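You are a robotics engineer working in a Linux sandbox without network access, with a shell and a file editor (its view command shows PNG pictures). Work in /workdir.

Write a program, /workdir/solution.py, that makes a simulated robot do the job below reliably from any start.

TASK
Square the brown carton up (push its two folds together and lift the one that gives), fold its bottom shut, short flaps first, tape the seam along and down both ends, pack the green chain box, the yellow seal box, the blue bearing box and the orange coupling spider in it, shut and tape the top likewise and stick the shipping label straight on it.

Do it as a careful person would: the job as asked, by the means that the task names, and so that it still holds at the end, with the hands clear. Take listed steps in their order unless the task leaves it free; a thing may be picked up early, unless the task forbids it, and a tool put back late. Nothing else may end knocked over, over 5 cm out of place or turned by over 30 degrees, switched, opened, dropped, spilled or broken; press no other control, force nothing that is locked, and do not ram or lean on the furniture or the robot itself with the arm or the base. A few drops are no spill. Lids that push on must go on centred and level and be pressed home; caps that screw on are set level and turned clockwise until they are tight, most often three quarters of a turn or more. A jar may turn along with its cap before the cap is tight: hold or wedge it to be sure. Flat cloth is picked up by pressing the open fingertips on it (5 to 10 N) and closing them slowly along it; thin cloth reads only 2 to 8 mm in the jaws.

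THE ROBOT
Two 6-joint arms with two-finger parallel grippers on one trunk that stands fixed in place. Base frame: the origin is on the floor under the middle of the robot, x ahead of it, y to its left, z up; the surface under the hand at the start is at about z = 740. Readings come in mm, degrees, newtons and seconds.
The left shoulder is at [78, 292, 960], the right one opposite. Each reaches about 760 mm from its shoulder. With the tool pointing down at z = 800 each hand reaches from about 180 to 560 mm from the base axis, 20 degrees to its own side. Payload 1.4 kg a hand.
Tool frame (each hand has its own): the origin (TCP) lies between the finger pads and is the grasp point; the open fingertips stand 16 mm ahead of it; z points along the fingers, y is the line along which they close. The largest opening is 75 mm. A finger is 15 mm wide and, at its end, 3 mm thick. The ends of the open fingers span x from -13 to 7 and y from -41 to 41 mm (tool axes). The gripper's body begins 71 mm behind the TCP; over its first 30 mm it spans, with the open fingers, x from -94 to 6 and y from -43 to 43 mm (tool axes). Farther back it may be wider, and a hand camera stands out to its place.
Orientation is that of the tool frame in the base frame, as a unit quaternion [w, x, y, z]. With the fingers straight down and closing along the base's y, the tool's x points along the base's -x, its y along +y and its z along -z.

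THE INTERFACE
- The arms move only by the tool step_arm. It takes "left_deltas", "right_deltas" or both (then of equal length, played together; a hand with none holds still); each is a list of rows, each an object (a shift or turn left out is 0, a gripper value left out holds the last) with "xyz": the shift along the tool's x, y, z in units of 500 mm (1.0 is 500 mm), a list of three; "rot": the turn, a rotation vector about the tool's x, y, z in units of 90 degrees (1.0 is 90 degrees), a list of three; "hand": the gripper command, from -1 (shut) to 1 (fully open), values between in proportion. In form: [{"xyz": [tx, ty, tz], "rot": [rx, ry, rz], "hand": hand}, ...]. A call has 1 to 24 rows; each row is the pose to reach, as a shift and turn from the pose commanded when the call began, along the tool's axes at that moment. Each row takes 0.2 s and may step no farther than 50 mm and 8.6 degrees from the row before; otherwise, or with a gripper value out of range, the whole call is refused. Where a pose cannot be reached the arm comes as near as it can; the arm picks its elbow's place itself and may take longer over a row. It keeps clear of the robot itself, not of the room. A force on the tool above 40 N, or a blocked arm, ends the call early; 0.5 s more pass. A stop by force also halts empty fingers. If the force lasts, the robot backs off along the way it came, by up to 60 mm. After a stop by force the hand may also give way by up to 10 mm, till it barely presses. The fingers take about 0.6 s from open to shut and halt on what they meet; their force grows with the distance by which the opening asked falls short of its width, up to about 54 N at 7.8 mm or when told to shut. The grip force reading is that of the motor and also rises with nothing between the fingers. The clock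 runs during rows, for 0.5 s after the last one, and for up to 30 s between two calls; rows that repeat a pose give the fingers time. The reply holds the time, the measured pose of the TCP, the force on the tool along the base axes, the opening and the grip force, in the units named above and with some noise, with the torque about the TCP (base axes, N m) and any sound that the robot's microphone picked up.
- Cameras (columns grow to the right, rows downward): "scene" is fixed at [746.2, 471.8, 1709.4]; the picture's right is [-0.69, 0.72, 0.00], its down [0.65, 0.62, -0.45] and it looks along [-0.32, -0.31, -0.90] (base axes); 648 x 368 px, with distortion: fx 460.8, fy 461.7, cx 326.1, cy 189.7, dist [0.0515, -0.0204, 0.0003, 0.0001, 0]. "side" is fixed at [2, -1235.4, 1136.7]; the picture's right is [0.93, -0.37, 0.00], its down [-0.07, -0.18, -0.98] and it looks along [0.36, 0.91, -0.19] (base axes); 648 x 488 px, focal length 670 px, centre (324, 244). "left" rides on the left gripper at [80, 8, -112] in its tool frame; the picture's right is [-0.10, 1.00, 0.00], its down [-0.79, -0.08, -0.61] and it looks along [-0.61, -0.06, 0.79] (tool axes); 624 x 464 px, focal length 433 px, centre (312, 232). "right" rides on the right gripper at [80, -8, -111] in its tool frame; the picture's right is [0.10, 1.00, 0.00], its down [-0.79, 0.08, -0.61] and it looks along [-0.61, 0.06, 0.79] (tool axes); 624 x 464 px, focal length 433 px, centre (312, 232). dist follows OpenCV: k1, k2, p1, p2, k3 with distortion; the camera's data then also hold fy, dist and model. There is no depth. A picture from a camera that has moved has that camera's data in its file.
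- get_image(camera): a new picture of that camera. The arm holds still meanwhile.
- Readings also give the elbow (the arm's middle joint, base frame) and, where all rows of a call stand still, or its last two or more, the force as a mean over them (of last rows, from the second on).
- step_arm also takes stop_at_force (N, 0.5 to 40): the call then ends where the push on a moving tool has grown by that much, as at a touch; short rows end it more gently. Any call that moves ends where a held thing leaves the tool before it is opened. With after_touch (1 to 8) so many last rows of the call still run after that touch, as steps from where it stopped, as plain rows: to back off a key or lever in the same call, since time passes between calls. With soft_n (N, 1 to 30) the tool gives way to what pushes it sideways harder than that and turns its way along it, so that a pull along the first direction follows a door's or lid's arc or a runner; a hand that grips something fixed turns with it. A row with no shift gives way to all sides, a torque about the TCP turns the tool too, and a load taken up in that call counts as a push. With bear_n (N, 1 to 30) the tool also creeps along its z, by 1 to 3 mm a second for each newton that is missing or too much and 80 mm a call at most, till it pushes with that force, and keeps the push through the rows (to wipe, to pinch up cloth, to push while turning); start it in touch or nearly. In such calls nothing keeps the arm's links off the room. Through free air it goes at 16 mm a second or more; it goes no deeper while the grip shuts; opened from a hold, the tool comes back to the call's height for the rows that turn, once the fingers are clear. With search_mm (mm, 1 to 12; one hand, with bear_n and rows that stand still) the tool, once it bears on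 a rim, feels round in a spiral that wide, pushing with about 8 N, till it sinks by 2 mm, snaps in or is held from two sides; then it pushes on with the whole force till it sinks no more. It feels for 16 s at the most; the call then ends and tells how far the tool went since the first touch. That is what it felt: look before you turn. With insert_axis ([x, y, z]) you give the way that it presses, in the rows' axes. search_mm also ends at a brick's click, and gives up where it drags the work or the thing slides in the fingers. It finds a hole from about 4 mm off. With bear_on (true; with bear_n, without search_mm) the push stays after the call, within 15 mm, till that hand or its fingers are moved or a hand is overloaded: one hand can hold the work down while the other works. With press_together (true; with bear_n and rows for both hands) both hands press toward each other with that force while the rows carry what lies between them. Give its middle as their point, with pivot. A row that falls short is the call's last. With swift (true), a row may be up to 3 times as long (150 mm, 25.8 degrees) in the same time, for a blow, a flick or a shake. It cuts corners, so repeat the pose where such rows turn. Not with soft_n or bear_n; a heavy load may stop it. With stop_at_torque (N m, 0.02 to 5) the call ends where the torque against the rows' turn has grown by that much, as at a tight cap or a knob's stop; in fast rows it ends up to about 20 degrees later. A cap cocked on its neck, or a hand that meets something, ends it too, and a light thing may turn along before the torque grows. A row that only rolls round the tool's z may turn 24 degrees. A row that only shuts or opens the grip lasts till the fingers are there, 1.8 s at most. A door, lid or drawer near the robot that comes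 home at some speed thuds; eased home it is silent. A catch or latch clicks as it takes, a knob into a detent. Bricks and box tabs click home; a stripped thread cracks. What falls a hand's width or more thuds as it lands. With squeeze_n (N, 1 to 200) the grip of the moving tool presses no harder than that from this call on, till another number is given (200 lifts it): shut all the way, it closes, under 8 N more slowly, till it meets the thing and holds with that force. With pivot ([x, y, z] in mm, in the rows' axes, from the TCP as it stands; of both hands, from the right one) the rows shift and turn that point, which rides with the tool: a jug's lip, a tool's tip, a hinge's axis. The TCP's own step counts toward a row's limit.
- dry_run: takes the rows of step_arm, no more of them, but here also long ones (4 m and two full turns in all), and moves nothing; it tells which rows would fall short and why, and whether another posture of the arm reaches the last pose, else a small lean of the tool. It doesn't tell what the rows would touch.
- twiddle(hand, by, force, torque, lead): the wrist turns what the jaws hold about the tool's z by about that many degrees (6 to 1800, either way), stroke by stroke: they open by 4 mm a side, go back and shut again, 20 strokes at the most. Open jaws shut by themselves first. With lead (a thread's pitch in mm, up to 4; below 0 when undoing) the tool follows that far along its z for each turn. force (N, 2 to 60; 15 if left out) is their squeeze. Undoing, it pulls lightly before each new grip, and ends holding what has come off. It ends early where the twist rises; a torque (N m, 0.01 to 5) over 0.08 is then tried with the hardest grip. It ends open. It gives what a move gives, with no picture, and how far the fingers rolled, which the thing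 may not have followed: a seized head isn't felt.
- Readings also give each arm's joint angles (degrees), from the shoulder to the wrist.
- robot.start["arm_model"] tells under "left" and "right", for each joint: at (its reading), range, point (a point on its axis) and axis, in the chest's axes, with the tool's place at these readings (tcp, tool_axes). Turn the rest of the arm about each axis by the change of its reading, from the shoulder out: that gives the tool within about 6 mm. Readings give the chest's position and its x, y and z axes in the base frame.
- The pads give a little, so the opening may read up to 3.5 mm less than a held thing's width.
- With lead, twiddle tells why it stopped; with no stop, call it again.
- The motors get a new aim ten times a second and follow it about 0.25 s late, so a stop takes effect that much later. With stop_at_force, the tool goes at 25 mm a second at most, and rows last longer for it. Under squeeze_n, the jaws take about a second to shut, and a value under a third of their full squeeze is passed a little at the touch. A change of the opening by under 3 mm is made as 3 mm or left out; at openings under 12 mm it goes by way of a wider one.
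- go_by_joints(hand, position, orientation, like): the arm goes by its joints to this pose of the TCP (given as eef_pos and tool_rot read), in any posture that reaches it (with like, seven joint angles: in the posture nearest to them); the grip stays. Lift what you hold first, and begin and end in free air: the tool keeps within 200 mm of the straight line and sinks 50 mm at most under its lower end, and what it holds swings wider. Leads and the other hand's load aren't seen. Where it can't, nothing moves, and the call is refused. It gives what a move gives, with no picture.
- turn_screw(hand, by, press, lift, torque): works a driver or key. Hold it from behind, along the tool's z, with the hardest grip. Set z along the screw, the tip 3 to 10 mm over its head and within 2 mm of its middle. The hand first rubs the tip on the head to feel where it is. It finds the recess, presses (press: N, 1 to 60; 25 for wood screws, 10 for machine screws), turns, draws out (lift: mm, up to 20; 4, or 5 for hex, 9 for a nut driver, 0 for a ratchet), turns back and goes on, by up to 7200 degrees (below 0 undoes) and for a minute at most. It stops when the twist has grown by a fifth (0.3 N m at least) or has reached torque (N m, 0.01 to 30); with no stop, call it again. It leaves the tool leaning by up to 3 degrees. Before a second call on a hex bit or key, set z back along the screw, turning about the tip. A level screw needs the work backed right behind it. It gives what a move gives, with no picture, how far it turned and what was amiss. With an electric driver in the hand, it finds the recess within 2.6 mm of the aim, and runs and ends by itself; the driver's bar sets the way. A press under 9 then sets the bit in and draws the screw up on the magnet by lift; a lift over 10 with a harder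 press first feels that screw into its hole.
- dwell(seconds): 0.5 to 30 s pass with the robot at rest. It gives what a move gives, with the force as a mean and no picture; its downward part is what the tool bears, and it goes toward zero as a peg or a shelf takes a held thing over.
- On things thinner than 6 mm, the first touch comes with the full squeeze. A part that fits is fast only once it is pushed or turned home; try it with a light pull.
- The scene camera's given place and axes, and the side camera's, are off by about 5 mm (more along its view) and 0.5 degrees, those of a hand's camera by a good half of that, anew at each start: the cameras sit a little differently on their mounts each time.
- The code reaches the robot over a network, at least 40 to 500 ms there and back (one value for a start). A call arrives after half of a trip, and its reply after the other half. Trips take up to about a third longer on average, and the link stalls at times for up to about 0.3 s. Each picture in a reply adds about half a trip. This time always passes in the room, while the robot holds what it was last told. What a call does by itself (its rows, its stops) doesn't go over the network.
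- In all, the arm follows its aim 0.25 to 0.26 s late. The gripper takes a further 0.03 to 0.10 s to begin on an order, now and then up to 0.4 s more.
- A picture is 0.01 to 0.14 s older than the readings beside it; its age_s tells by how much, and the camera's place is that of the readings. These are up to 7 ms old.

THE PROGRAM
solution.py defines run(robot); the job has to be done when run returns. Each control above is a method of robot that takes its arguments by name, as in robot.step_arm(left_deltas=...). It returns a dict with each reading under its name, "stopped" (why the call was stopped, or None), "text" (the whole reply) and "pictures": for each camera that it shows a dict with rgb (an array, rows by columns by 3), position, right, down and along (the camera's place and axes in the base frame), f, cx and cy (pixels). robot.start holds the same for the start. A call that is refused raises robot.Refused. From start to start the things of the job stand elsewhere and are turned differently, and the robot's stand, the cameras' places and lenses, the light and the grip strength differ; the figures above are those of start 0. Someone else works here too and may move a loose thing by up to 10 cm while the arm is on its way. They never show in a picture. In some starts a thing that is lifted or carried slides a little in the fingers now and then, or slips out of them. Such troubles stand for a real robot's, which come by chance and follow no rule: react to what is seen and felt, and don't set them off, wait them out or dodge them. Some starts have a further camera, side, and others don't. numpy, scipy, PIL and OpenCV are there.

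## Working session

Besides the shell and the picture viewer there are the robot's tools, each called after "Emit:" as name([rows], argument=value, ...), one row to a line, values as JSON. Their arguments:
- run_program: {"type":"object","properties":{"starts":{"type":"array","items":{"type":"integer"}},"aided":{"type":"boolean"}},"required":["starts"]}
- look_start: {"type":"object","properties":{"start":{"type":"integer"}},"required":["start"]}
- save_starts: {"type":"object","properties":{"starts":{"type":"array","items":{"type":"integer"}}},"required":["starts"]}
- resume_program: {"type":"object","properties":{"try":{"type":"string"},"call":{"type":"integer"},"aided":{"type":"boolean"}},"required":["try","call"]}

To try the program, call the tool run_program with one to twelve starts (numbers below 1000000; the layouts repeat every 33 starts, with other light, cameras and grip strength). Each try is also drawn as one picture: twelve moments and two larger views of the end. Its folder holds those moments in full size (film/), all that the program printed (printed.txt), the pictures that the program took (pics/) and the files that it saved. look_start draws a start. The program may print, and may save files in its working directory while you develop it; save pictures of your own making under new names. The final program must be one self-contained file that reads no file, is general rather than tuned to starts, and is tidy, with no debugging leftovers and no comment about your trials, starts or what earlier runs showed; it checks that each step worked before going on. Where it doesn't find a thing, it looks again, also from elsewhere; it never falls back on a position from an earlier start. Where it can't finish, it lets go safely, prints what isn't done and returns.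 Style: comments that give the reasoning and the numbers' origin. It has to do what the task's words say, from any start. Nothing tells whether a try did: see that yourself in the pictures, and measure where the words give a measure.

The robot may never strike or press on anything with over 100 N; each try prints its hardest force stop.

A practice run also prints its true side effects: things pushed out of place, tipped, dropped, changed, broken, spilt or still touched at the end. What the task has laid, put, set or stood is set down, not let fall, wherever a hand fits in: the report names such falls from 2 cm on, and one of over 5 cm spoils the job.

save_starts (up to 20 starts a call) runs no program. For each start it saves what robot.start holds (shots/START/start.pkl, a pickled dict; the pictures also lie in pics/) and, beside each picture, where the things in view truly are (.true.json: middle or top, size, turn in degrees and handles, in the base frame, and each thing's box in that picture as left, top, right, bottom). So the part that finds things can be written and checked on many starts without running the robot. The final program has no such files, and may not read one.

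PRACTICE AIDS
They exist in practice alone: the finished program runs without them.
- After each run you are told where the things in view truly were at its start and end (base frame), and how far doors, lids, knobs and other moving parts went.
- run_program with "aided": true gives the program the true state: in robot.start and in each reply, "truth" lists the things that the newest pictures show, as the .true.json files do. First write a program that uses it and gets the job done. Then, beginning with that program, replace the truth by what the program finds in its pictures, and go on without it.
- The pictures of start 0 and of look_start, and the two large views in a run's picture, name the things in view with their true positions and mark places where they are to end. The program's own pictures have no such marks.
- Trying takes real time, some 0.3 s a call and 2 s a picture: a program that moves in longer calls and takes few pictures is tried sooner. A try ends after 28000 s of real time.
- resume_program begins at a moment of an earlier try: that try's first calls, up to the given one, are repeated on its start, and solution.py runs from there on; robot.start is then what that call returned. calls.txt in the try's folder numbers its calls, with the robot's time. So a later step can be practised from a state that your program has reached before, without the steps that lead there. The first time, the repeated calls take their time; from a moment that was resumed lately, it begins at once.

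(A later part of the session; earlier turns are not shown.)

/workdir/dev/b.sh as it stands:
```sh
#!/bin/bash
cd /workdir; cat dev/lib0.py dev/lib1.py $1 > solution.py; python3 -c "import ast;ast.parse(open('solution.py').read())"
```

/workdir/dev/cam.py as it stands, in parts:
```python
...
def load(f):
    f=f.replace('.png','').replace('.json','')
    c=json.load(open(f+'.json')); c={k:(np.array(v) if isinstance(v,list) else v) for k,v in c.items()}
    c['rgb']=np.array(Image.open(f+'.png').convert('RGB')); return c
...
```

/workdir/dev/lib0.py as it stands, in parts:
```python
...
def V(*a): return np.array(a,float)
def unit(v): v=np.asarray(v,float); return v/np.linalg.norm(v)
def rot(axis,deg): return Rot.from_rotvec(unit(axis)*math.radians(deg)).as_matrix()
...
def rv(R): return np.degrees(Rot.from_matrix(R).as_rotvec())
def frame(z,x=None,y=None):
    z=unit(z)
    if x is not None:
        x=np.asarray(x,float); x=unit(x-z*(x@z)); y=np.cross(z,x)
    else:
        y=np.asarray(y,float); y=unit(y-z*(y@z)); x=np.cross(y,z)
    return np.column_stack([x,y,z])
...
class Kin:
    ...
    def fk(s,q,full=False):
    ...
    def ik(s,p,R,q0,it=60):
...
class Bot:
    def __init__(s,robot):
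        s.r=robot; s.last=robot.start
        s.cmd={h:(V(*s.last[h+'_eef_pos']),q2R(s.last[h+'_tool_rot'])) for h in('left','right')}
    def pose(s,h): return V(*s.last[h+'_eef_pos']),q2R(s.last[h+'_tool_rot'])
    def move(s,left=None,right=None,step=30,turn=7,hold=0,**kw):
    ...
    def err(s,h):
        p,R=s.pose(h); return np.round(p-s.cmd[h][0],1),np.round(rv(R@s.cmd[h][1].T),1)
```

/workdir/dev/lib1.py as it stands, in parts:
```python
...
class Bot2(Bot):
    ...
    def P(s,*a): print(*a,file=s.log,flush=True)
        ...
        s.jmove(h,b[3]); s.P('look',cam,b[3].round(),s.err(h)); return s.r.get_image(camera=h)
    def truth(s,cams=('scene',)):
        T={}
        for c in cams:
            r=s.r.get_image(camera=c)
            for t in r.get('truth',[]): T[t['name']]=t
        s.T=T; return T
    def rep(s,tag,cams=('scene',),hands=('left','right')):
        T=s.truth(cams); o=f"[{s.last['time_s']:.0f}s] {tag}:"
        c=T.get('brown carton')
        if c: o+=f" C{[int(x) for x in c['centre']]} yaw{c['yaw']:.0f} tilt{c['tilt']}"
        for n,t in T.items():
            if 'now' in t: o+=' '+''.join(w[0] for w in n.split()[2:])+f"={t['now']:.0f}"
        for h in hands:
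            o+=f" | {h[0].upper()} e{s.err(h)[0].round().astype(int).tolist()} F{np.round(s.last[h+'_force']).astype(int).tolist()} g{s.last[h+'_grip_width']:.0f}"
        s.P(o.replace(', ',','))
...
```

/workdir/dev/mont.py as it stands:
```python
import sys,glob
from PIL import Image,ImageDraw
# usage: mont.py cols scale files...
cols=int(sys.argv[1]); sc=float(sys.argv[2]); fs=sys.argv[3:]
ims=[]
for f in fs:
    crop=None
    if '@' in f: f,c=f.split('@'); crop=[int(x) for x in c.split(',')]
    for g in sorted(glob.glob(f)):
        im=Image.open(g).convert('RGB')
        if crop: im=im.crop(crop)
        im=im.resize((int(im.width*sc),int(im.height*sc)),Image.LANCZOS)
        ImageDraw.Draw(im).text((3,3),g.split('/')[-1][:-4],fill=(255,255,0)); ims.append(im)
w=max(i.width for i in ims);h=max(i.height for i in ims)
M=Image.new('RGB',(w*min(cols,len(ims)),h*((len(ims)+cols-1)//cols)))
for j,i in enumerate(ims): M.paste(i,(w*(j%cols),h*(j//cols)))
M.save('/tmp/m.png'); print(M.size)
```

View /tmp/m.png

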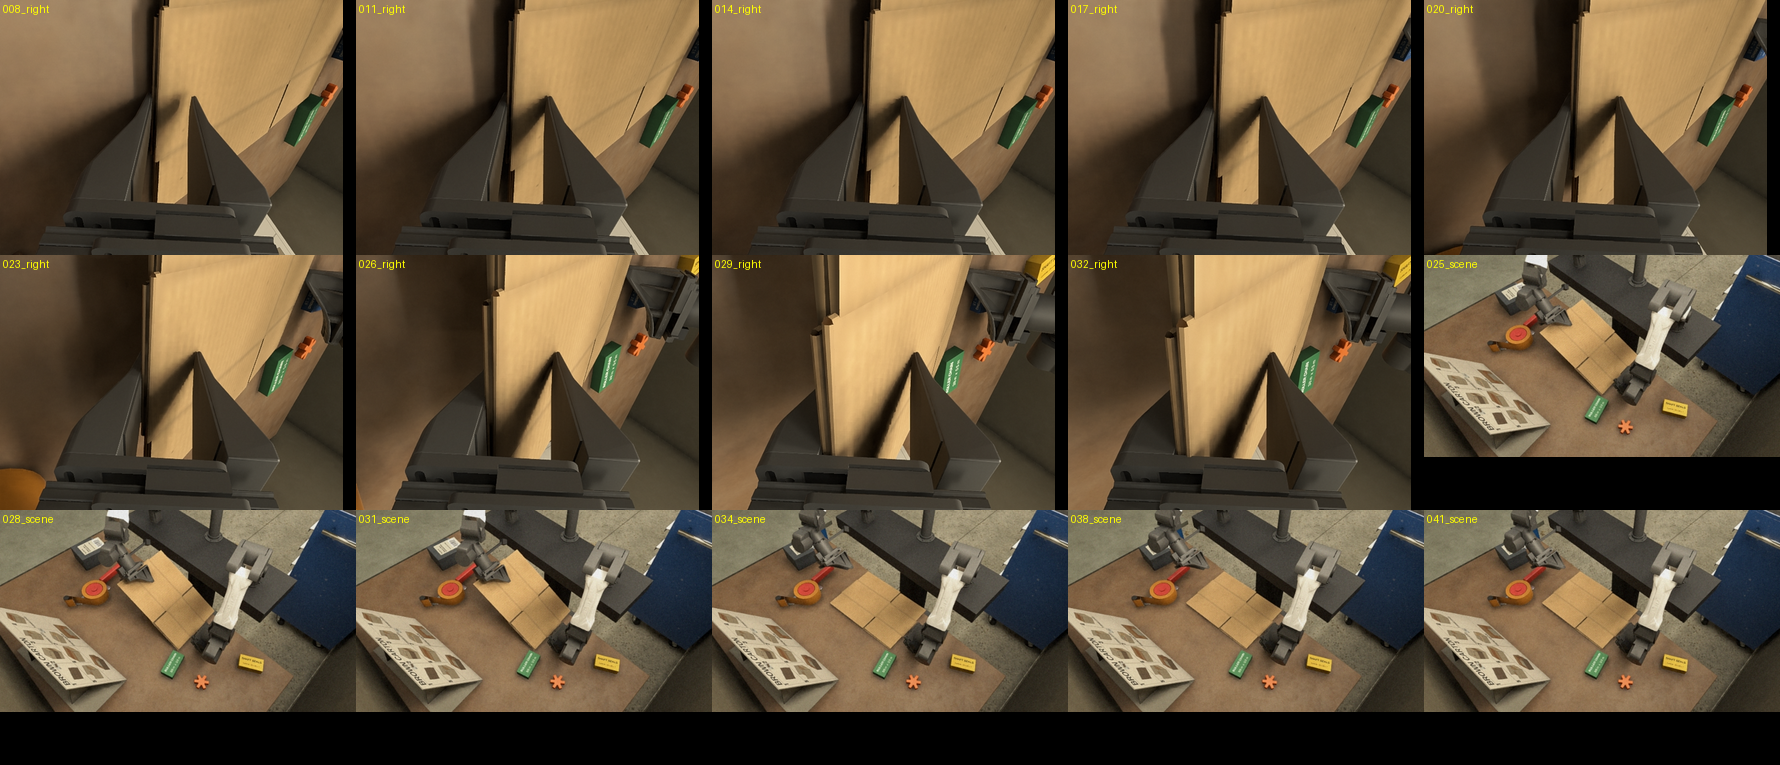

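```bash
cd /workdir; python3 - <<'EOF'
s=open('dev/lib1.py').read()
s=s.replace("        T={}\n        for c in cams:","        T={t['name']:t for t in s.last.get('truth',[])}\n        for c in cams:")
s=s.replace("if 'now' in t: o+=","if 'now' in t and abs(t['now'])>0.6 and n[13:] not in('right wall','back wall'): o+=")
s=s.replace("""={t['now']:.0f}\"""","""={t['now']:.1f}\"""")
open('dev/lib1.py','w').write(s)
EOF
cat > dev/e1.py <<'EOF'
Z=V(0,0,1)
def run(robot):
    b=Bot2(robot); b.truth()
    def tip(p,R,off=0): return p-R@V(0,off,16)
    for mode,tl,tr in (('side',0,0),('side',18,18),('side',30,30),('side',0,30),('side',30,0),('edge',0,0),('side',55,55)):
        b.P('==',mode,tl,tr)
        c=b.T['brown carton']; C=V(*c['centre']); C[2]=740
        ex=rot(Z,c['yaw'])@V(1,0,0); ey=np.cross(Z,ex)
        W=lambda x,y,z:C+ex*x+ey*y+Z*z
        S=lambda t:math.sin(math.radians(t)); Co=lambda t:math.cos(math.radians(t))
        Rl=frame(ex*S(tl)-Z*Co(tl),x=-ey if mode=='side' else ex)
        Rr=frame(-ex*S(tr)-Z*Co(tr),x=-ey if mode=='side' else -ex)
        g=0 if mode=='side' else 30
        def go(xl,xr,zl,zr,**k): return b.move(left=(tip(W(xl,0,zl),Rl),Rl,g),right=(tip(W(xr,0,zr),Rr),Rr,g),**k)
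        go(-122,272,80,80); go(-122,272,12,12); go(-120,270,2,3 if tr<40 else 8,step=5)
        for k in range(1,14):
            xl,xr=-120+4*k,270-4*k
            if not go(xl,xr,2,3 if tr<40 else 8,hold=1): break
            F=(V(*b.last['right_force'])-V(*b.last['left_force']))@ex/2
            if F>12: b.rep(f'k{k}',())
            if F>27 or b.truth(())['brown carton left wall']['now']>5: break
        for z in (12,24,45):
            ok=go(xl,xr-z*z/500,2,z,step=4,hold=1); b.rep(f'lift{z}',())
            if not ok: break
        b.truth(('right','left'))
        if b.T['brown carton left wall']['now']>5: break
        go(xl,xr,2,3,step=6); go(-125,275,5,5,step=8); go(-125,275,80,80); b.truth()
EOF
dev/b.sh dev/e1.py
```

```text
(no output)
```

Emit:
run_program(starts=[1], aided=true)

```text
start 1: the program crashed; ended at 152 s after 135 calls; force stops 6, the hardest at 45 N; side effects: sp carton right is still touched; sp carton left is still touched; picture: runs/007_start1/film.png
truly, at the start (base frame, mm): brown carton middle [352.0, 144.0, 742.0], turned -84.0 degrees; green chain box middle [525.0, 297.0, 752.0], turned -163.0 degrees; brown carton inside top [307.0, 140.0, 818.0], turned -84.0 degrees; yellow seal box middle [315.0, 507.0, 755.0], turned 119.0 degrees; blue bearing box middle [373.0, 340.0, 750.0], turned 1.0 degrees; orange coupling spider middle [498.0, 421.0, 749.0], turned 128.0 degrees; shipping label middle [388.0, -412.0, 815.0], turned -95.0 degrees; brown carton back bottom flap middle [278.0, -14.0, 751.0], turned to 0.0 degrees (shut 90.0, open 0.0); brown carton right bottom flap middle [285.0, -43.0, 744.0], turned to -0.0 degrees (shut 90.0, open 0.0); brown carton back wall middle [366.0, -5.0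, 751.0], turned to 178.0 degrees (shut 90.0, open 0.0); brown carton front bottom flap middle [263.0, 136.0, 742.0], turned to 0.0 degrees (shut 90.0, open 0.0); brown carton right wall middle [369.0, -35.0, 744.0], turned to 2.0 degrees (shut 90.0, open 0.0); brown carton left bottom flap middle [264.0, 166.0, 748.0], turned to 0.0 degrees (shut 90.0, open 0.0); brown carton left wall middle [349.0, 174.0, 748.0], turned to 2.0 degrees (shut 90.0, open 0.0); brown carton back top flap middle [455.0, 4.0, 751.0], turned to 0.0 degrees (shut 90.0, open 0.0); brown carton right top flap middle [454.0, -27.0, 744.0], turned to -0.0 degrees (shut 90.0, open 0.0)
truly, at the end (base frame, mm): green chain box middle [525.0, 297.0, 752.0], turned -163.0 degrees; brown carton inside top [306.0, 142.0, 890.0], turned -90.0 degrees; yellow seal box middle [315.0, 507.0, 755.0], turned 119.0 degrees; blue bearing box middle [373.0, 340.0, 750.0], turned 1.0 degrees; orange coupling spider middle [498.0, 421.0, 749.0], turned 128.0 degrees; shipping label middle [388.0, -412.0, 815.0], turned -95.0 degrees; brown carton right wall middle [352.0, -39.0, 818.0], turned to 2.0 degrees (shut 90.0, open 0.0); brown carton left wall middle [353.0, 171.0, 822.0], turned to 2.0 degrees (shut 90.0, open 0.0); brown carton back wall middle [352.0, -9.0, 825.0], turned to 178.0 degrees (shut 90.0, open 0.0); brown carton right top flap middle [437.0, -39.0, 821.0], turned to 0.1 degrees (shut 90.0, open 0.0); brown carton left bottom flap middle [268.0, 172.0, 819.0], turned to 0.0 degrees (shut 90.0, open 0.0); brown carton left top flap middle [438.0, 171.0, 824.0], turned to 0.0 degrees (shut 90.0, open 0.0); brown carton right bottom flap middle [267.0, -38.0, 816.0], turned to 0.0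 degrees (shut 90.0, open 0.0); brown carton back top flap middle [440.0, -9.0, 828.0], turned to 0.1 degrees (shut 90.0, open 0.0); brown carton front bottom flap middle [264.0, 142.0, 812.0], turned to 0.1 degrees (shut 90.0, open 0.0); brown carton back bottom flap middle [263.0, -8.0, 822.0], turned to 0.1 degrees (shut 90.0, open 0.0)
truly, parts that move: brown carton back bottom flap turns from 90 (shut) to 0 (open) degrees: 0 at the start, 0 to 0.1 on the way, 0.1 at the end; brown carton right bottom flap turns from 90 (shut) to 0 (open) degrees: -0 at the start, -0.1 to -0 on the way, 0 at the end; brown carton back wall turns from 90 (shut) to 0 (open) degrees: 178 at the start, 178 to 178 on the way, 178 at the end; brown carton front bottom flap turns from 90 (shut) to 0 (open) degrees: 0 at the start, 0 to 0.1 on the way, 0.1 at the end; brown carton right wall turns from 90 (shut) to 0 (open) degrees: 2 at the start, 2 to 2 on the way, 2 at the end; brown carton left bottom flap turns from 90 (shut) to 0 (open) degrees: 0 at the start, 0 to 0 on the way, 0 at the end; brown carton left wall turns from 90 (shut) to 0 (open) degrees: 2 at the start, 2 to 2 on the way, 2 at the end; brown carton back top flap turns from 90 (shut) to 0 (open) degrees: 0 at the start, 0 to 0.1 on the way, 0.1 at the end
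Traceback (most recent call last):
  File "solution.py", line 146, in run
    c=b.T['brown carton']; C=V(*c['centre']); C[2]=740
      ~~~^^^^^^^^^^^^^^^^
KeyError: 'brown carton'
```

```bash
cd /workdir; R=$(ls -d runs/* | tail -1); cut -c1-170 $R/log.txt
```

```text
== side 0 0
[18s] k13: C[344,143,743] yaw-85 tilt0 lw=2.0 | L e[-12,30,2] F[-3,12,0] g0 | R e[-6,-35,2] F[0,-12,0] g0
[20s] lift12: C[343,143,745] yaw-85 tilt1 lw=2.0 | L e[-12,30,3] F[-2,11,0] g0 | R e[-6,-36,-1] F[1,-12,-2] g0
[22s] lift24: C[344,143,749] yaw-85 tilt3 lw=2.0 | L e[-12,30,3] F[-3,13,-1] g0 | R e[-6,-36,0] F[3,-10,-2] g0
[24s] lift45: C[343,143,755] yaw-85 tilt6 lw=2.0 | L e[-12,31,3] F[-2,12,-1] g0 | R e[-7,-37,1] F[2,-11,1] g0
== side 18 18
[44s] k11: C[347,145,742] yaw-85 tilt0 lw=2.0 | L e[-4,23,-2] F[0,12,11] g0 | R e[-1,-25,-1] F[1,-13,11] g0
[46s] k12: C[347,145,742] yaw-85 tilt0 lw=2.0 | L e[-5,27,-2] F[0,13,13] g0 | R e[-1,-28,-1] F[3,-15,13] g0
[47s] k13: C[347,144,742] yaw-85 tilt0 lw=2.0 | L e[-5,30,-2] F[-2,16,13] g0 | R e[-1,-32,-1] F[3,-15,14] g0
[48s] lift12: C[346,144,742] yaw-86 tilt0 lw=2.0 | L e[-5,30,-2] F[-1,15,14] g0 | R e[-4,-33,-8] F[3,-11,0] g0
[50s] lift24: C[344,144,746] yaw-86 tilt2 lw=2.0 | L e[-5,30,-2] F[-2,16,12] g0 | R e[-7,-33,-8] F[2,-12,-1] g0
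[52s] lift45: C[344,144,752] yaw-86 tilt5 lw=2.0 | L e[-5,30,-2] F[-1,14,12] g0 | R e[-8,-35,-8] F[2,-12,-1] g0
== side 30 30
[70s] k8: C[345,143,742] yaw-86 tilt0 lw=2.0 | L e[-2,14,-1] F[0,12,12] g0 | R e[-1,-14,0] F[2,-13,16] g0
[71s] k9: C[345,143,742] yaw-86 tilt0 lw=2.0 | L e[-3,16,-1] F[2,16,19] g0 | R e[-1,-17,0] F[3,-17,20] g0
[72s] k10: C[345,143,742] yaw-86 tilt0 lw=2.0 | L e[-3,20,-1] F[2,18,20] g0 | R e[-1,-20,-1] F[3,-18,22] g0
[73s] k11: C[345,143,742] yaw-86 tilt0 lw=2.0 | L e[-4,23,-2] F[1,20,25] g0 | R e[-1,-24,-1] F[4,-19,22] g0
[74s] k12: C[345,143,742] yaw-86 tilt0 lw=2.0 | L e[-5,26,-2] F[0,23,28] g0 | R e[-1,-27,-1] F[4,-23,26] g0
  STOP stopped in row 2 (left hand): the force on the tool passed its limit at 42 N (the readings are from after the stop); the commanded pose is now the measured one
  STOP stopped in row 10 (left hand): the force on the tool passed its limit at 43 N (the readings are from after the stop); the commanded pose is now the measured one
[78s] lift12: C[345,143,742] yaw-86 tilt0 lw=2.0 | L e[0,0,0] F[4,6,16] g0 | R e[0,0,0] F[-1,-2,3] g0
  STOP stopped in row 6 (left hand): the force on the tool passed its limit at 45 N (the readings are from after the stop); the commanded pose is now the measured one
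== side 0 30
[95s] k8: C[346,136,742] yaw-86 tilt0 lw=2.0 | L e[-5,8,-3] F[-1,4,3] g0 | R e[-2,-19,-1] F[2,-22,27] g0
[96s] k9: C[344,135,742] yaw-86 tilt0 lw=2.0 | L e[-7,11,-2] F[-1,7,1] g0 | R e[-2,-22,-1] F[4,-24,30] g0
  STOP stopped in row 2 (right hand): the force on the tool passed its limit at 42 N (the readings are from after the stop); the commanded pose is now the measured one
[99s] lift12: C[346,139,744] yaw-87 tilt1 lw=2.0 | L e[-5,18,0] F[-1,9,-2] g0 | R e[-3,-24,-8] F[3,-16,13] g0
[101s] lift24: C[345,141,745] yaw-87 tilt0 lw=2.0 | L e[-4,19,0] F[-1,10,-1] g0 | R e[-5,-24,-14] F[1,-10,-1] g0
[103s] lift45: C[345,141,751] yaw-87 tilt3 lw=2.0 | L e[-4,20,0] F[0,10,-2] g0 | R e[-5,-26,-15] F[1,-9,-2] g0
== side 30 0
[120s] k7: C[346,145,742] yaw-89 tilt0 lw=2.0 | L e[2,11,-1] F[1,19,22] g0 | R e[-3,-12,-1] F[-2,-6,2] g0
[121s] k8: C[346,145,742] yaw-89 tilt0 lw=2.0 | L e[0,15,-2] F[1,21,26] g0 | R e[-5,-16,0] F[-2,-7,0] g0
[122s] k9: C[345,145,742] yaw-89 tilt0 lw=2.0 | L e[0,18,-2] F[1,23,27] g0 | R e[-7,-19,0] F[-2,-9,2] g0
[123s] k10: C[345,145,742] yaw-89 tilt0 lw=2.0 | L e[-1,21,-2] F[1,24,28] g0 | R e[-8,-23,0] F[-2,-8,0] g0
  STOP stopped in row 2 (left hand): the force on the tool passed its limit at 41 N (the readings are from after the stop); the commanded pose is now the measured one
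  STOP stopped in row 10 (left hand): the force on the tool passed its limit at 41 N (the readings are from after the stop); the commanded pose is now the measured one
[127s] lift12: C[345,145,742] yaw-90 tilt0 lw=2.0 | L e[0,0,0] F[4,5,14] g0 | R e[0,0,0] F[-2,0,0] g0
== edge 0 0
  REACH [('right', 'row 1 (row 1: joint 6 at its end (1 is at the shoulder); short by 6.0 mm and 1.0 degrees)')]
  REACH [('right', 'row 5 (row 5: joint 6 at its end (1 is at the shoulder); short by 6.0 mm and 1.0 degrees)')]
[148s] lift12: C[342,146,742] yaw-90 tilt0 lw=2.0 | L e[0,0,0] F[-3,15,13] g30 | R e[0,0,0] F[-2,-10,0] g30
  REACH [('right', 'row 3 (row 3: joint 6 at its end (1 is at the shoulder); short by 7.0 mm and 1.0 degrees)')]
== side 55 55
```

```bash
cd /workdir
python3 - <<'EOF'
s=open('dev/lib0.py').read()
s=s.replace("""            far=[k""","""            s.hist.append(({h:(rows[h][min(a+23,N-1)][:2] if h in W else s.cmd[h]) for h in s.cmd},{k:v for k,v in s.last.items() if k not in('pictures',)}))
            far=[k""").replace("s.r=robot; s.last=robot.start","s.r=robot; s.last=robot.start; s.hist=[]")
open('dev/lib0.py','w').write(s)
s=open('dev/lib1.py').read()
s+='''Z=V(0,0,1)
S=lambda t:math.sin(math.radians(t)); Co=lambda t:math.cos(math.radians(t))
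def run(robot):
    import pickle
    b=Bot2(robot)
    try: main(robot,b)
    finally: pickle.dump((robot.start['arm_model'],b.hist),open('hist.pkl','wb'))
'''
s=s.replace("        s.T=T; return T","        s.T=dict(getattr(s,'T',{}),**T); return s.T")
open('dev/lib1.py','w').write(s)
EOF
cat > dev/e1.py <<'EOF'
def main(robot,b):
    b.truth()
    def tip(p,R,off=0): return p-R@V(0,off,16)
    c=b.T['brown carton']; C=V(*c['centre']); C[2]=740
    ex=rot(Z,c['yaw'])@V(1,0,0); ey=np.cross(Z,ex)
    W=lambda x,y,z:C+ex*x+ey*y+Z*z
    tl=tr=0
    Rl=frame(ex*S(tl)-Z*Co(tl),x=-ey); Rr=frame(-ex*S(tr)-Z*Co(tr),x=-ey); g=0
    def go(xl,xr,zl,zr,**k): return b.move(left=(tip(W(xl,0,zl),Rl),Rl,g),right=(tip(W(xr,0,zr),Rr),Rr,g),**k)
    go(-122,272,80,80); go(-122,272,12,12); go(-120,270,2,3,step=5)
    for k in range(1,13):
        xl,xr=-120+10*k,270-10*k
        a=max(0,10*k-15)*0.25
        Rl=frame(ex*S(a)-Z*Co(a),x=-ey); Rr=frame(-ex*S(a)-Z*Co(a),x=-ey)
        if not go(xl,xr,2+a*a*0.02,3+a*a*0.02,hold=2,step=5): break
        F=(V(*b.last['right_force'])-V(*b.last['left_force']))@ex/2
        b.rep(f'k{k}',()); b.P('     ',b.pose('left')[0],b.pose('right')[0],b.err('left')[1],b.err('right')[1])
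        if F>33 or b.T['brown carton left wall']['now']>5: break
    b.truth(('right','left','side'))
    for z in (20,40):
        b.move(right=(b.cmd['right'][0]+Z*15,None),step=4,hold=2); b.rep(f'lift{z}',())
    b.truth(('right','left','side'))
EOF
dev/b.sh dev/e1.py
```

```text
(no output)
```

Emit:
run_program(starts=[1], aided=true)

```text
start 1: the program ran to its end; ended at 25 s after 23 calls; force stops 1, the hardest at 41 N; side effects: sp carton back is still touched; sp carton left is still touched; picture: runs/008_start1/film.png
truly, at the start (base frame, mm): brown carton middle [352.0, 144.0, 742.0], turned -84.0 degrees; green chain box middle [525.0, 297.0, 752.0], turned -163.0 degrees; brown carton inside top [307.0, 140.0, 818.0], turned -84.0 degrees; yellow seal box middle [315.0, 507.0, 755.0], turned 119.0 degrees; blue bearing box middle [373.0, 340.0, 750.0], turned 1.0 degrees; orange coupling spider middle [498.0, 421.0, 749.0], turned 128.0 degrees; shipping label middle [388.0, -412.0, 815.0], turned -95.0 degrees; brown carton back bottom flap middle [278.0, -14.0, 751.0], turned to 0.0 degrees (shut 90.0, open 0.0); brown carton right bottom flap middle [285.0, -43.0, 744.0], turned to -0.0 degrees (shut 90.0, open 0.0); brown carton back wall middle [366.0, -5.0, 751.0], turned to 178.0 degrees (shut 90.0, open 0.0); brown carton front bottom flap middle [263.0, 136.0, 742.0], turned to 0.0 degrees (shut 90.0, open 0.0); brown carton right wall middle [369.0, -35.0, 744.0], turned to 2.0 degrees (shut 90.0, open 0.0); brown carton left bottom flap middle [264.0, 166.0, 748.0], turned to 0.0 degrees (shut 90.0, open 0.0); brown carton left wall middle [349.0, 174.0, 748.0], turned to 2.0 degrees (shut 90.0, open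 0.0); brown carton back top flap middle [455.0, 4.0, 751.0], turned to 0.0 degrees (shut 90.0, open 0.0); brown carton right top flap middle [454.0, -27.0, 744.0], turned to -0.0 degrees (shut 90.0, open 0.0)
truly, at the end (base frame, mm): brown carton middle [349.0, 143.0, 749.0], turned -85.0 degrees; green chain box middle [525.0, 297.0, 752.0], turned -163.0 degrees; brown carton inside top [304.0, 145.0, 826.0], turned -85.0 degrees; yellow seal box middle [315.0, 507.0, 755.0], turned 119.0 degrees; blue bearing box middle [373.0, 340.0, 750.0], turned 1.0 degrees; orange coupling spider middle [498.0, 421.0, 749.0], turned 128.0 degrees; shipping label middle [388.0, -412.0, 815.0], turned -95.0 degrees; brown carton left wall middle [346.0, 173.0, 754.0], turned to 2.0 degrees (shut 90.0, open 0.0); brown carton right wall middle [365.0, -36.0, 765.0], turned to 2.0 degrees (shut 90.0, open 0.0); brown carton back wall middle [362.0, -5.0, 769.0], turned to 178.0 degrees (shut 90.0, open 0.0); brown carton left bottom flap middle [261.0, 166.0, 754.0], turned to 0.0 degrees (shut 90.0, open 0.0); brown carton left top flap middle [431.0, 181.0, 754.0], turned to 0.0 degrees (shut 90.0, open 0.0); brown carton right top flap middle [450.0, -28.0, 765.0], turned to -0.0 degrees (shut 90.0, open 0.0); brown carton right bottom flap middle [281.0, -43.0, 765.0], turned to -0.0 degrees (shut 90.0, open 0.0); brown carton front bottom flap middle [260.0, 135.0, 749.0], turned to 0.0 degrees (shut 90.0, open 0.0); brown carton back top flap middle [451.0, 3.0, 769.0], turned to 0.0 degrees (shut 90.0, open 0.0)
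truly, parts that move: brown carton back bottom flap turns from 90 (shut) to 0 (open) degrees: 0 at the start, 0 to 0 on the way, 0 at the end; brown carton right bottom flap turns from 90 (shut) to 0 (open) degrees: -0 at the start, -0 to -0 on the way, -0 at the end; brown carton back wall turns from 90 (shut) to 0 (open) degrees: 178 at the start, 178 to 178 on the way, 178 at the end; brown carton front bottom flap turns from 90 (shut) to 0 (open) degrees: 0 at the start, 0 to 0 on the way, 0 at the end; brown carton right wall turns from 90 (shut) to 0 (open) degrees: 2 at the start, 2 to 2 on the way, 2 at the end; brown carton left bottom flap turns from 90 (shut) to 0 (open) degrees: 0 at the start, 0 to 0 on the way, 0 at the end; brown carton left wall turns from 90 (shut) to 0 (open) degrees: 2 at the start, 2 to 2 on the way, 2 at the end; brown carton back top flap turns from 90 (shut) to 0 (open) degrees: 0 at the start, 0 to 0 on the way, 0 at the end
```

```bash
cd /workdir; R=$(ls -d runs/* | tail -1); cut -c1-170 $R/log.txt; cat > dev/fitk.py <<'EOF'
import sys,pickle; sys.path.insert(0,'/workdir/dev')
from lib0 import *
np.set_printoptions(precision=2,suppress=True,linewidth=200)
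am,H=pickle.load(open(sys.argv[1]+'/hist.pkl','rb'))
for h in('left','right'):
    k=Kin(am[h],V(0,0,960)); D=[];T=[]
    for cmd,r in H:
        if r['stopped']: continue
        q=np.array(r[h+'_joint angles'])[[0,1,3,4,5,6]]; qc,e,a=k.ik(*cmd[h],q)
        p,R,P,A=k.fk(q,True); tau=np.cross(A,p-P)@V(*r[h+'_force'])/1000+A@V(*r[h+'_torque'])
        D.append(np.radians(q-qc)); T.append(tau)
    D=np.array(D);T=np.array(T)
    print(h,'K',(D*T).sum(0)/(D*D).sum(0),'maxtau',abs(T).max(0),'res',(T-D*((D*T).sum(0)/(D*D).sum(0))).std(0))
EOF
python3 dev/fitk.py $R
```

```text
[6s] k1: C[352,144,742] yaw-84 tilt0 lw=2.0 | L e[0,0,1] F[-1,0,2] g0 | R e[1,-2,1] F[-1,-2,0] g0
      [340.1 253.2 759.1] [ 379.9 -116.5  759.7] [-0.1 -0.1 -0.2] [ 0.  -0.3 -0.2]
[8s] k2: C[351,145,742] yaw-85 tilt0 lw=2.0 | L e[0,5,0] F[-1,2,2] g0 | R e[0,-5,0] F[-1,-3,2] g0
      [341.  248.7 758.5] [ 377.7 -109.7  759.4] [ 1.1  0.2 -0.4] [-0.9 -0.2  0.4]
[9s] k3: C[351,145,742] yaw-85 tilt0 lw=2.0 | L e[-2,14,0] F[-2,4,-1] g0 | R e[0,-13,0] F[-1,-5,1] g0
      [340.7 248.  758.7] [ 377.3 -109.1  759.4] [ 3.5  0.4 -0.5] [-3.6 -0.2  0.7]
[11s] k4: C[350,145,742] yaw-85 tilt0 lw=2.0 | L e[-4,22,0] F[-2,8,2] g0 | R e[0,-22,0] F[2,-6,2] g0
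      [340.  246.9 758.2] [ 375.7 -108.3  759.6] [ 5.9  0.7 -0.8] [-6.  -0.5  0.9]
[12s] k5: C[350,145,742] yaw-85 tilt0 lw=2.0 | L e[-5,30,-1] F[2,10,7] g0 | R e[0,-31,-1] F[4,-9,10] g0
      [339.8 245.8 758. ] [ 375.3 -107.8  759.2] [ 8.3  0.8 -0.8] [-8.3 -0.6  1.4]
[14s] k6: C[350,145,742] yaw-85 tilt0 lw=2.0 | L e[-5,39,-2] F[3,12,9] g0 | R e[0,-39,-2] F[2,-12,6] g0
      [340.2 245.4 757.8] [ 374.2 -107.4  759.4] [11.   0.6 -1.3] [-10.5  -0.9   1.5]
[15s] k7: C[350,145,742] yaw-85 tilt0 lw=2.0 | L e[-6,46,-3] F[-2,17,6] g0 | R e[1,-48,-3] F[3,-17,7] g0
      [340.1 243.9 757.9] [ 373.9 -106.2  759.2] [13.5  0.8 -1.6] [-12.9  -1.4   1.6]
[16s] k8: C[350,144,742] yaw-85 tilt0 lw=2.0 | L e[-8,55,-5] F[3,22,11] g0 | R e[1,-56,-4] F[5,-17,11] g0
      [339.5 242.9 757.7] [ 373.5 -105.8  759.1] [16.   0.8 -2. ] [-15.1  -1.8   1.7]
[18s] k9: C[350,144,742] yaw-85 tilt0 lw=2.0 | L e[-9,63,-7] F[-2,23,13] g0 | R e[2,-65,-6] F[7,-19,15] g0
      [339.4 242.2 757.3] [ 372.9 -104.9  758.9] [18.5  1.  -2.4] [-17.4  -2.3   1.7]
[19s] k10: C[350,144,742] yaw-85 tilt0 lw=2.0 | L e[-10,71,-9] F[2,29,17] g0 | R e[2,-73,-8] F[9,-24,18] g0
      [339.4 241.1 757.2] [ 372.2 -103.8  758.8] [21.1  1.2 -2.5] [-19.7  -2.4   2. ]
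  STOP stopped in row 4 (left hand): the force on the tool passed its limit at 41 N (the readings are from after the stop); the commanded pose is now the measured one
[23s] lift20: C[349,143,745] yaw-85 tilt2 lw=2.0 | L e[0,-3,0] F[-1,1,1] g0 | R e[0,1,-3] F[0,-2,-2] g0
[25s] lift40: C[349,143,749] yaw-85 tilt4 lw=2.0 | L e[0,-3,0] F[-1,2,2] g0 | R e[0,2,-3] F[0,-2,-1] g0
left K [272.66 186.7    3.4   12.97  13.1   11.  ] maxtau [8.36 3.9  1.54 1.75 4.87 1.08] res [0.77 1.2  0.8  0.34 0.24 0.06]
right K [316.26 239.82  16.96  11.35  12.17  10.63] maxtau [9.3  5.26 1.27 1.68 4.03 0.88] res [0.44 1.56 0.76 0.26 0.2  0.05]
```

```bash
cd /workdir
python3 - <<'EOF'
s=open('dev/lib1.py').read()
s=s.replace("    def truth(s,",'''    def ff(s,h,p,R,F,M=(0,0,0)):
        q,e,a=s.K[h].ik(p,R,s.q(h)); p1,R1,P,A=s.K[h].fk(q,True)
        if e>1: s.P('  ff unreachable',h,p,e,a)
        tau=np.cross(A,p-P)@np.asarray(F)/1000+A@np.asarray(M,float)
        return s.K[h].fk(q+np.degrees(tau/V(270,220,220,12.3,12.3,11)))
    def truth(s,''')
open('dev/lib1.py','w').write(s)
EOF
cat > dev/e1.py <<'EOF'
def main(robot,b):
    b.truth()
    def tip(p,R,off=0): return p-R@V(0,off,16)
    for tl,tr,zl,zr in ((0,0,2,3),(15,15,1,4),(30,30,2,6),(50,50,3,8)):
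        b.P('==',tl,tr)
        c=b.T['brown carton']; C=V(*c['centre']); C[2]=740
        ex=rot(Z,c['yaw'])@V(1,0,0); ey=np.cross(Z,ex)
        W=lambda x,y,z:C+ex*x+ey*y+Z*z
        Rl=frame(ex*S(tl)-Z*Co(tl),x=-ey); Rr=frame(-ex*S(tr)-Z*Co(tr),x=-ey); g=0
        def go(xl,xr,zl,zr,F=0,**k): return b.move(left=b.ff('left',tip(W(xl,0,zl),Rl),Rl,F*ex)+(g,),right=b.ff('right',tip(W(xr,0,zr),Rr),Rr,-F*ex)+(g,),**k)
        go(-122,272,80,80); go(-122,272,12,12); go(-118,268,zl,zr,step=5); go(-107,257,zl,zr,5,step=4); b.rep('touch',())
        go(-106,256,zl+15,zr+15,7,step=4); b.rep('lifted',('left','right'))
        for F in (12,18,24,29,33,36):
            ok=go(-106+F*.2,256-F*.2,zl+15,zr+15,F,hold=2,step=5)
            b.rep(f'F{F}',()); b.P('     ',b.pose('left')[0],b.pose('right')[0],rv(b.pose('left')[1]@Rl.T),rv(b.pose('right')[1]@Rr.T))
            if not ok or b.T['brown carton left wall']['now']>5: break
        b.truth(('right','left','side'))
        if b.T['brown carton left wall']['now']>5: break
        go(-106,256,zl+5,zr+5,5,step=8); go(-125,275,8,8,step=8); go(-125,275,80,80); b.truth(('scene','left'))
EOF
dev/b.sh dev/e1.py
```

```text
(no output)
```

Emit:
run_program(starts=[1], aided=true)

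```text
start 1: the program ran to its end; ended at 57 s after 54 calls; force stops 0; side effects: sp carton is still touched; sp carton right is still touched; sp carton left is still touched; picture: runs/009_start1/film.png
truly, at the start (base frame, mm): brown carton middle [352.0, 144.0, 742.0], turned -84.0 degrees; green chain box middle [525.0, 297.0, 752.0], turned -163.0 degrees; brown carton inside top [307.0, 140.0, 818.0], turned -84.0 degrees; yellow seal box middle [315.0, 507.0, 755.0], turned 119.0 degrees; blue bearing box middle [373.0, 340.0, 750.0], turned 1.0 degrees; orange coupling spider middle [498.0, 421.0, 749.0], turned 128.0 degrees; shipping label middle [388.0, -412.0, 815.0], turned -95.0 degrees; brown carton back bottom flap middle [278.0, -14.0, 751.0], turned to 0.0 degrees (shut 90.0, open 0.0); brown carton right bottom flap middle [285.0, -43.0, 744.0], turned to -0.0 degrees (shut 90.0, open 0.0); brown carton back wall middle [366.0, -5.0, 751.0], turned to 178.0 degrees (shut 90.0, open 0.0); brown carton front bottom flap middle [263.0, 136.0, 742.0], turned to 0.0 degrees (shut 90.0, open 0.0); brown carton right wall middle [369.0, -35.0, 744.0], turned to 2.0 degrees (shut 90.0, open 0.0); brown carton left bottom flap middle [264.0, 166.0, 748.0], turned to 0.0 degrees (shut 90.0, open 0.0); brown carton left wall middle [349.0, 174.0, 748.0], turned to 2.0 degrees (shut 90.0, open 0.0); brown carton back top flap middle [455.0, 4.0, 751.0], turned to 0.0 degrees (shut 90.0, open 0.0); brown carton right top flap middle [454.0, -27.0, 744.0], turned to -0.0 degrees (shut 90.0, open 0.0)
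truly, at the end (base frame, mm): brown carton middle [361.0, 144.0, 747.0], turned -88.0 degrees; green chain box middle [525.0, 297.0, 752.0], turned -163.0 degrees; brown carton inside top [316.0, 140.0, 823.0], turned -88.0 degrees; yellow seal box middle [315.0, 507.0, 755.0], turned 119.0 degrees; blue bearing box middle [373.0, 340.0, 750.0], turned 1.0 degrees; orange coupling spider middle [498.0, 421.0, 749.0], turned 128.0 degrees; shipping label middle [388.0, -412.0, 815.0], turned -95.0 degrees; brown carton left wall middle [360.0, 175.0, 763.0], turned to 8.4 degrees (shut 90.0, open 0.0); brown carton right wall middle [366.0, -36.0, 750.0], turned to 8.4 degrees (shut 90.0, open 0.0); brown carton back wall middle [365.0, -5.0, 766.0], turned to 171.6 degrees (shut 90.0, open 0.0); brown carton right top flap middle [451.0, -33.0, 751.0], turned to 0.2 degrees (shut 90.0, open 0.0); brown carton left top flap middle [445.0, 177.0, 764.0], turned to 0.0 degrees (shut 90.0, open 0.0); brown carton left bottom flap middle [275.0, 172.0, 762.0], turned to 0.0 degrees (shut 90.0, open 0.0); brown carton right bottom flap middle [281.0, -38.0, 749.0], turned to 0.6 degrees (shut 90.0, open 0.0); brown carton back top flap middle [454.0, -2.0, 767.0], turned to 0.1 degrees (shut 90.0, open 0.0); brown carton front top flap middle [450.0, 147.0, 748.0], turned to 0.4 degrees (shut 90.0, open 0.0)
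truly, parts that move: brown carton back bottom flap turns from 90 (shut) to 0 (open) degrees: 0 at the start, 0 to 0.3 on the way, 0.3 at the end; brown carton right bottom flap turns from 90 (shut) to 0 (open) degrees: -0 at the start, -0 to 0.6 on the way, 0.6 at the end; brown carton back wall turns from 90 (shut) to 0 (open) degrees: 178 at the start, 171.6 to 178 on the way, 171.6 at the end; brown carton front bottom flap turns from 90 (shut) to 0 (open) degrees: 0 at the start, 0 to 0.4 on the way, 0.3 at the end; brown carton right wall turns from 90 (shut) to 0 (open) degrees: 2 at the start, 2 to 8.4 on the way, 8.4 at the end; brown carton left bottom flap turns from 90 (shut) to 0 (open) degrees: 0 at the start, -0.1 to 0 on the way, 0 at the end; brown carton left wall turns from 90 (shut) to 0 (open) degrees: 2 at the start, 2 to 8.4 on the way, 8.4 at the end; brown carton back top flap turns from 90 (shut) to 0 (open) degrees: 0 at the start, 0 to 0.1 on the way, 0.1 at the end
```

```bash
cd /workdir; R=$(ls -d runs/* | tail -1); cut -c1-170 $R/log.txt | grep -v '^      '; python3 dev/mont.py 6 1.2 "$R/pics/00[1-9]_[lr]*.png@200,100,450,350" "$R/pics/0[1-9]?_[lr]*.png@200,100,450,350"
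```

```text
== 0 0
[7s] touch: C[351,146,742] yaw-84 tilt0 lw=2.0 | L e[-4,12,0] F[2,5,2] g0 | R e[-2,-14,0] F[3,-3,4] g0
[9s] lifted: C[351,145,754] yaw-85 tilt0 lw=2.0 | L e[-5,18,-2] F[-1,6,-2] g0 | R e[-4,-21,-2] F[3,-4,-2] g0
[11s] F12: C[350,146,756] yaw-85 tilt0 lw=2.0 | L e[-11,33,-3] F[-1,13,-1] g0 | R e[-8,-38,-4] F[3,-11,-1] g0
[13s] F18: C[352,146,756] yaw-85 tilt0 lw=2.0 | L e[-14,49,-7] F[-4,18,-1] g0 | R e[-12,-58,-10] F[4,-18,-1] g0
[15s] F24: C[352,146,756] yaw-85 tilt0 lw=2.0 | L e[-19,65,-13] F[-2,25,-1] g0 | R e[-13,-76,-15] F[0,-25,0] g0
[17s] F29: C[352,146,757] yaw-85 tilt0 lw=2.0 | L e[-23,78,-17] F[-4,30,-1] g0 | R e[-14,-91,-21] F[2,-30,0] g0
  STOP stopped in row 4 (left hand): the arm was blocked (hand on something outside); the commanded pose is now the measured one
[18s] F33: C[352,146,742] yaw-85 tilt0 lw=2.0 | L e[0,0,0] F[1,0,-1] g0 | R e[0,0,0] F[0,0,0] g0
== 15 15
[29s] touch: C[351,146,742] yaw-85 tilt0 lw=2.0 | L e[1,8,-4] F[1,13,10] g0 | R e[1,-9,-5] F[0,-11,6] g0
[30s] lifted: C[352,146,752] yaw-86 tilt0 lw=2.0 | L e[2,14,-10] F[0,10,-2] g0 | R e[0,-16,-11] F[2,-10,-2] g0
[33s] F12: C[352,146,754] yaw-86 tilt0 lw=2.0 | L e[0,26,-13] F[-1,18,-2] g0 | R e[-2,-30,-14] F[0,-16,-1] g0
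[34s] F18: C[353,146,754] yaw-86 tilt0 lw=2.0 | L e[0,40,-19] F[-1,22,-1] g0 | R e[-5,-46,-20] F[4,-22,-1] g0
[36s] F24: C[354,146,754] yaw-86 tilt0 lw=2.0 | L e[-1,54,-26] F[-2,28,1] g0 | R e[-6,-62,-30] F[5,-28,-1] g0
  STOP stopped in row 6 (left hand): the arm was blocked (hand on something outside); the commanded pose is now the measured one
[38s] F29: C[355,145,742] yaw-87 tilt0 lw=2.0 | L e[0,0,0] F[-1,0,0] g0 | R e[0,0,0] F[0,0,0] g0
== 30 30
[48s] touch: C[356,145,742] yaw-87 tilt0 lw=2.0 | L e[2,7,-4] F[0,13,7] g0 | R e[0,-6,-4] F[-1,-10,2] g0
[50s] lifted: C[358,145,752] yaw-88 tilt2 lw=2.0 | L e[4,12,-11] F[0,11,-1] g0 | R e[0,-11,-10] F[2,-10,-1] g0
[52s] F12: C[358,145,752] yaw-88 tilt2 lw=2.0 | L e[5,23,-17] F[0,15,-3] g0 | R e[-1,-23,-17] F[0,-16,-1] g0
[54s] F18: C[359,144,752] yaw-88 tilt3 lw=2.0 | L e[7,34,-24] F[0,21,-1] g0 | R e[-2,-35,-25] F[1,-22,0] g0
[55s] F24: C[360,144,751] yaw-88 tilt3 lw=2.0 | L e[8,45,-33] F[0,28,-1] g0 | R e[-2,-46,-34] F[1,-28,1] g0
[57s] F29: C[361,144,747] yaw-88 tilt3 lw=8.4 | L e[9,53,-41] F[-2,33,0] g0 | R e[0,-54,-41] F[2,-32,0] g0
(1800, 900)
```

View /tmp/m.png

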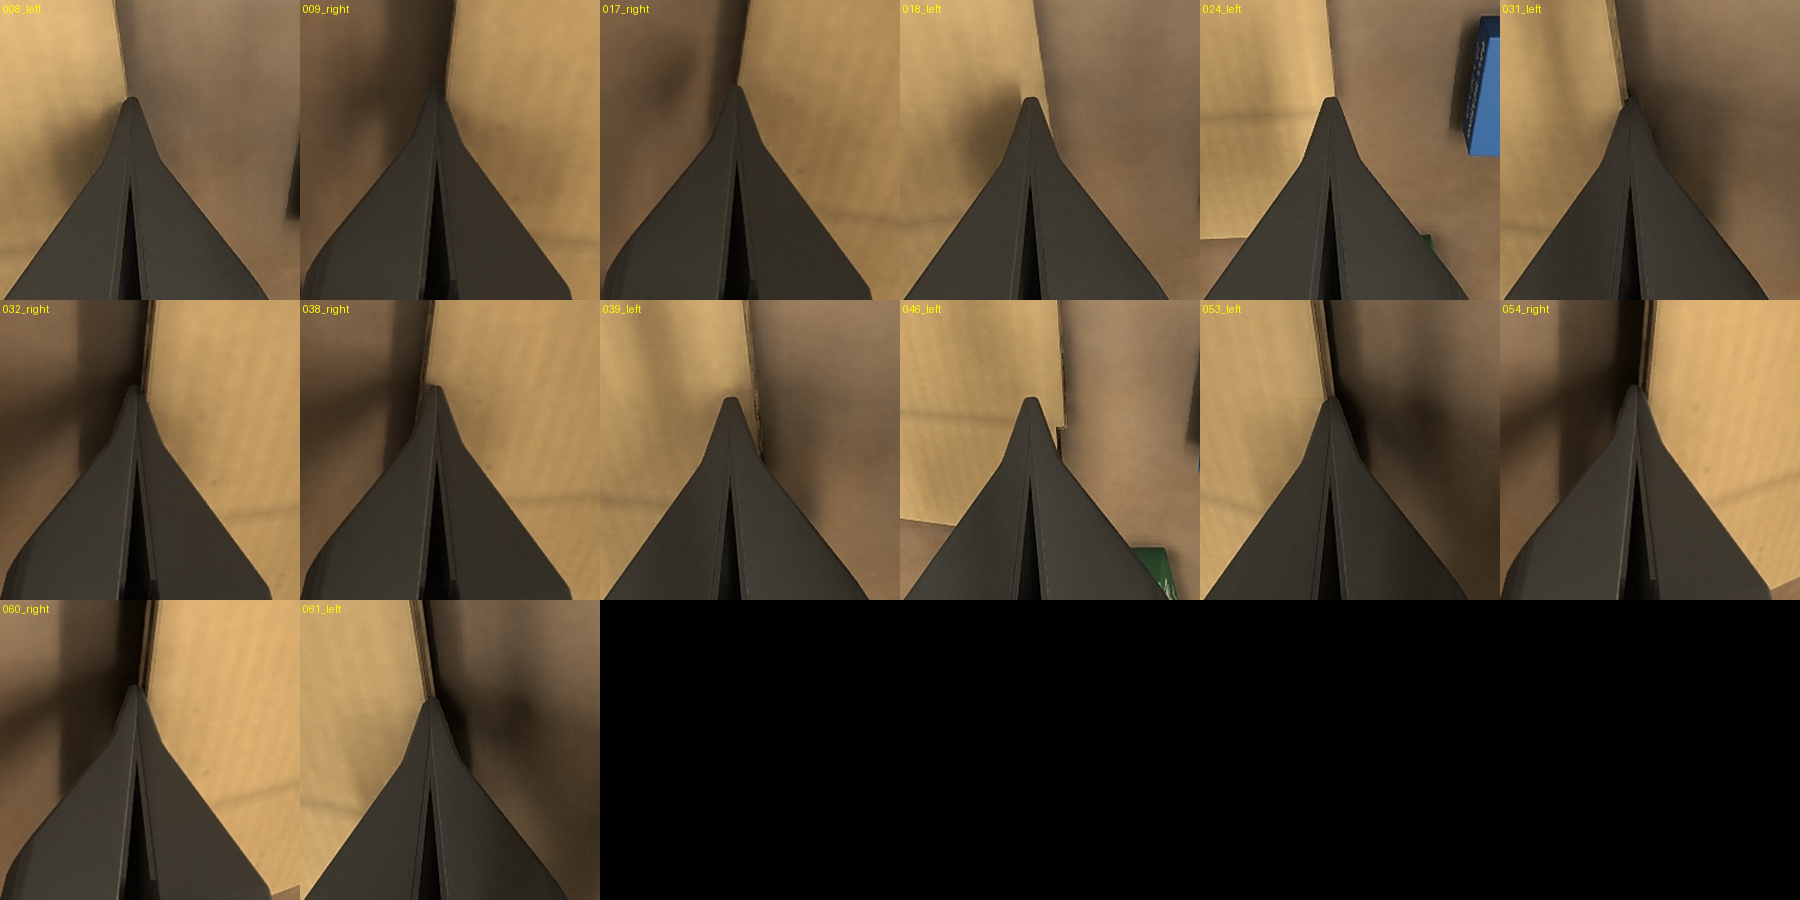

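```bash
cd /workdir
cat > dev/e1.py <<'EOF'
def main(robot,b):
    b.truth()
    def tip(p,R,off=0): return p-R@V(0,off,16)
    tl,tr,zl,zr=45,45,2,7
    c=b.T['brown carton']; C=V(*c['centre']); C[2]=740
    ex=rot(Z,c['yaw'])@V(1,0,0); ey=np.cross(Z,ex)
    W=lambda x,y,z:C+ex*x+ey*y+Z*z
    Rl=frame(ex*S(tl)-Z*Co(tl),x=-ey); Rr=frame(-ex*S(tr)-Z*Co(tr),x=-ey); g=0
    def go(xl,xr,zl,zr,F=0,**k):
        u=unit(W(xr,0,zr)-W(xl,0,zl))
        return b.move(left=b.ff('left',tip(W(xl,0,zl),Rl),Rl,F*u)+(g,),right=b.ff('right',tip(W(xr,0,zr),Rr),Rr,-F*u)+(g,),**k)
    lw=lambda:b.truth(())['brown carton left wall']['now']
    go(-122,272,80,80); go(-122,272,12,12); go(-118,268,zl,zr,step=5); go(-107,257,zl,zr,5,step=4); b.rep('touch',())
    go(-106,256,zl+15,zr+15,7,step=4); b.rep('lifted',('left','right'))
    for F in (10,13,16,19,22,25,27,29,31,33):
        ok=go(-106+F*.2,256-F*.2,zl+15,zr+15,F,hold=2,step=5)
        b.rep(f'F{F}',())
        if not ok or lw()>4: break
    b.truth(('right','left','side'))
    for th,F in ((15,18),(25,12),(40,6),(60,4),(80,3),(90,3),(100,3)):
        Rl=frame(ex*S(tl+th*.15)-Z*Co(tl+th*.15),x=-ey)
        go(-105,105+150*Co(th),zl+3,zr-3+150*S(th),F,step=10,hold=2); b.rep(f'th{th}',('right',))
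    b.truth(('scene','left','side'))
    for th in (95,90,85,80,70,60):
        go(-105,105+150*Co(th),zl+3,zr-3+150*S(th),0,step=10,hold=2); b.rep(f'th{th}',())
    b.move(right=(b.cmd['right'][0]+ex*50,None),left=(b.cmd['left'][0]-ex*20,None),step=10,hold=2); b.rep('released',('scene','side'))
    b.last=robot.dwell(seconds=5); b.rep('5s',())
    b.last=robot.dwell(seconds=25); b.rep('30s',())
EOF
dev/b.sh dev/e1.py
```

```text
(no output)
```

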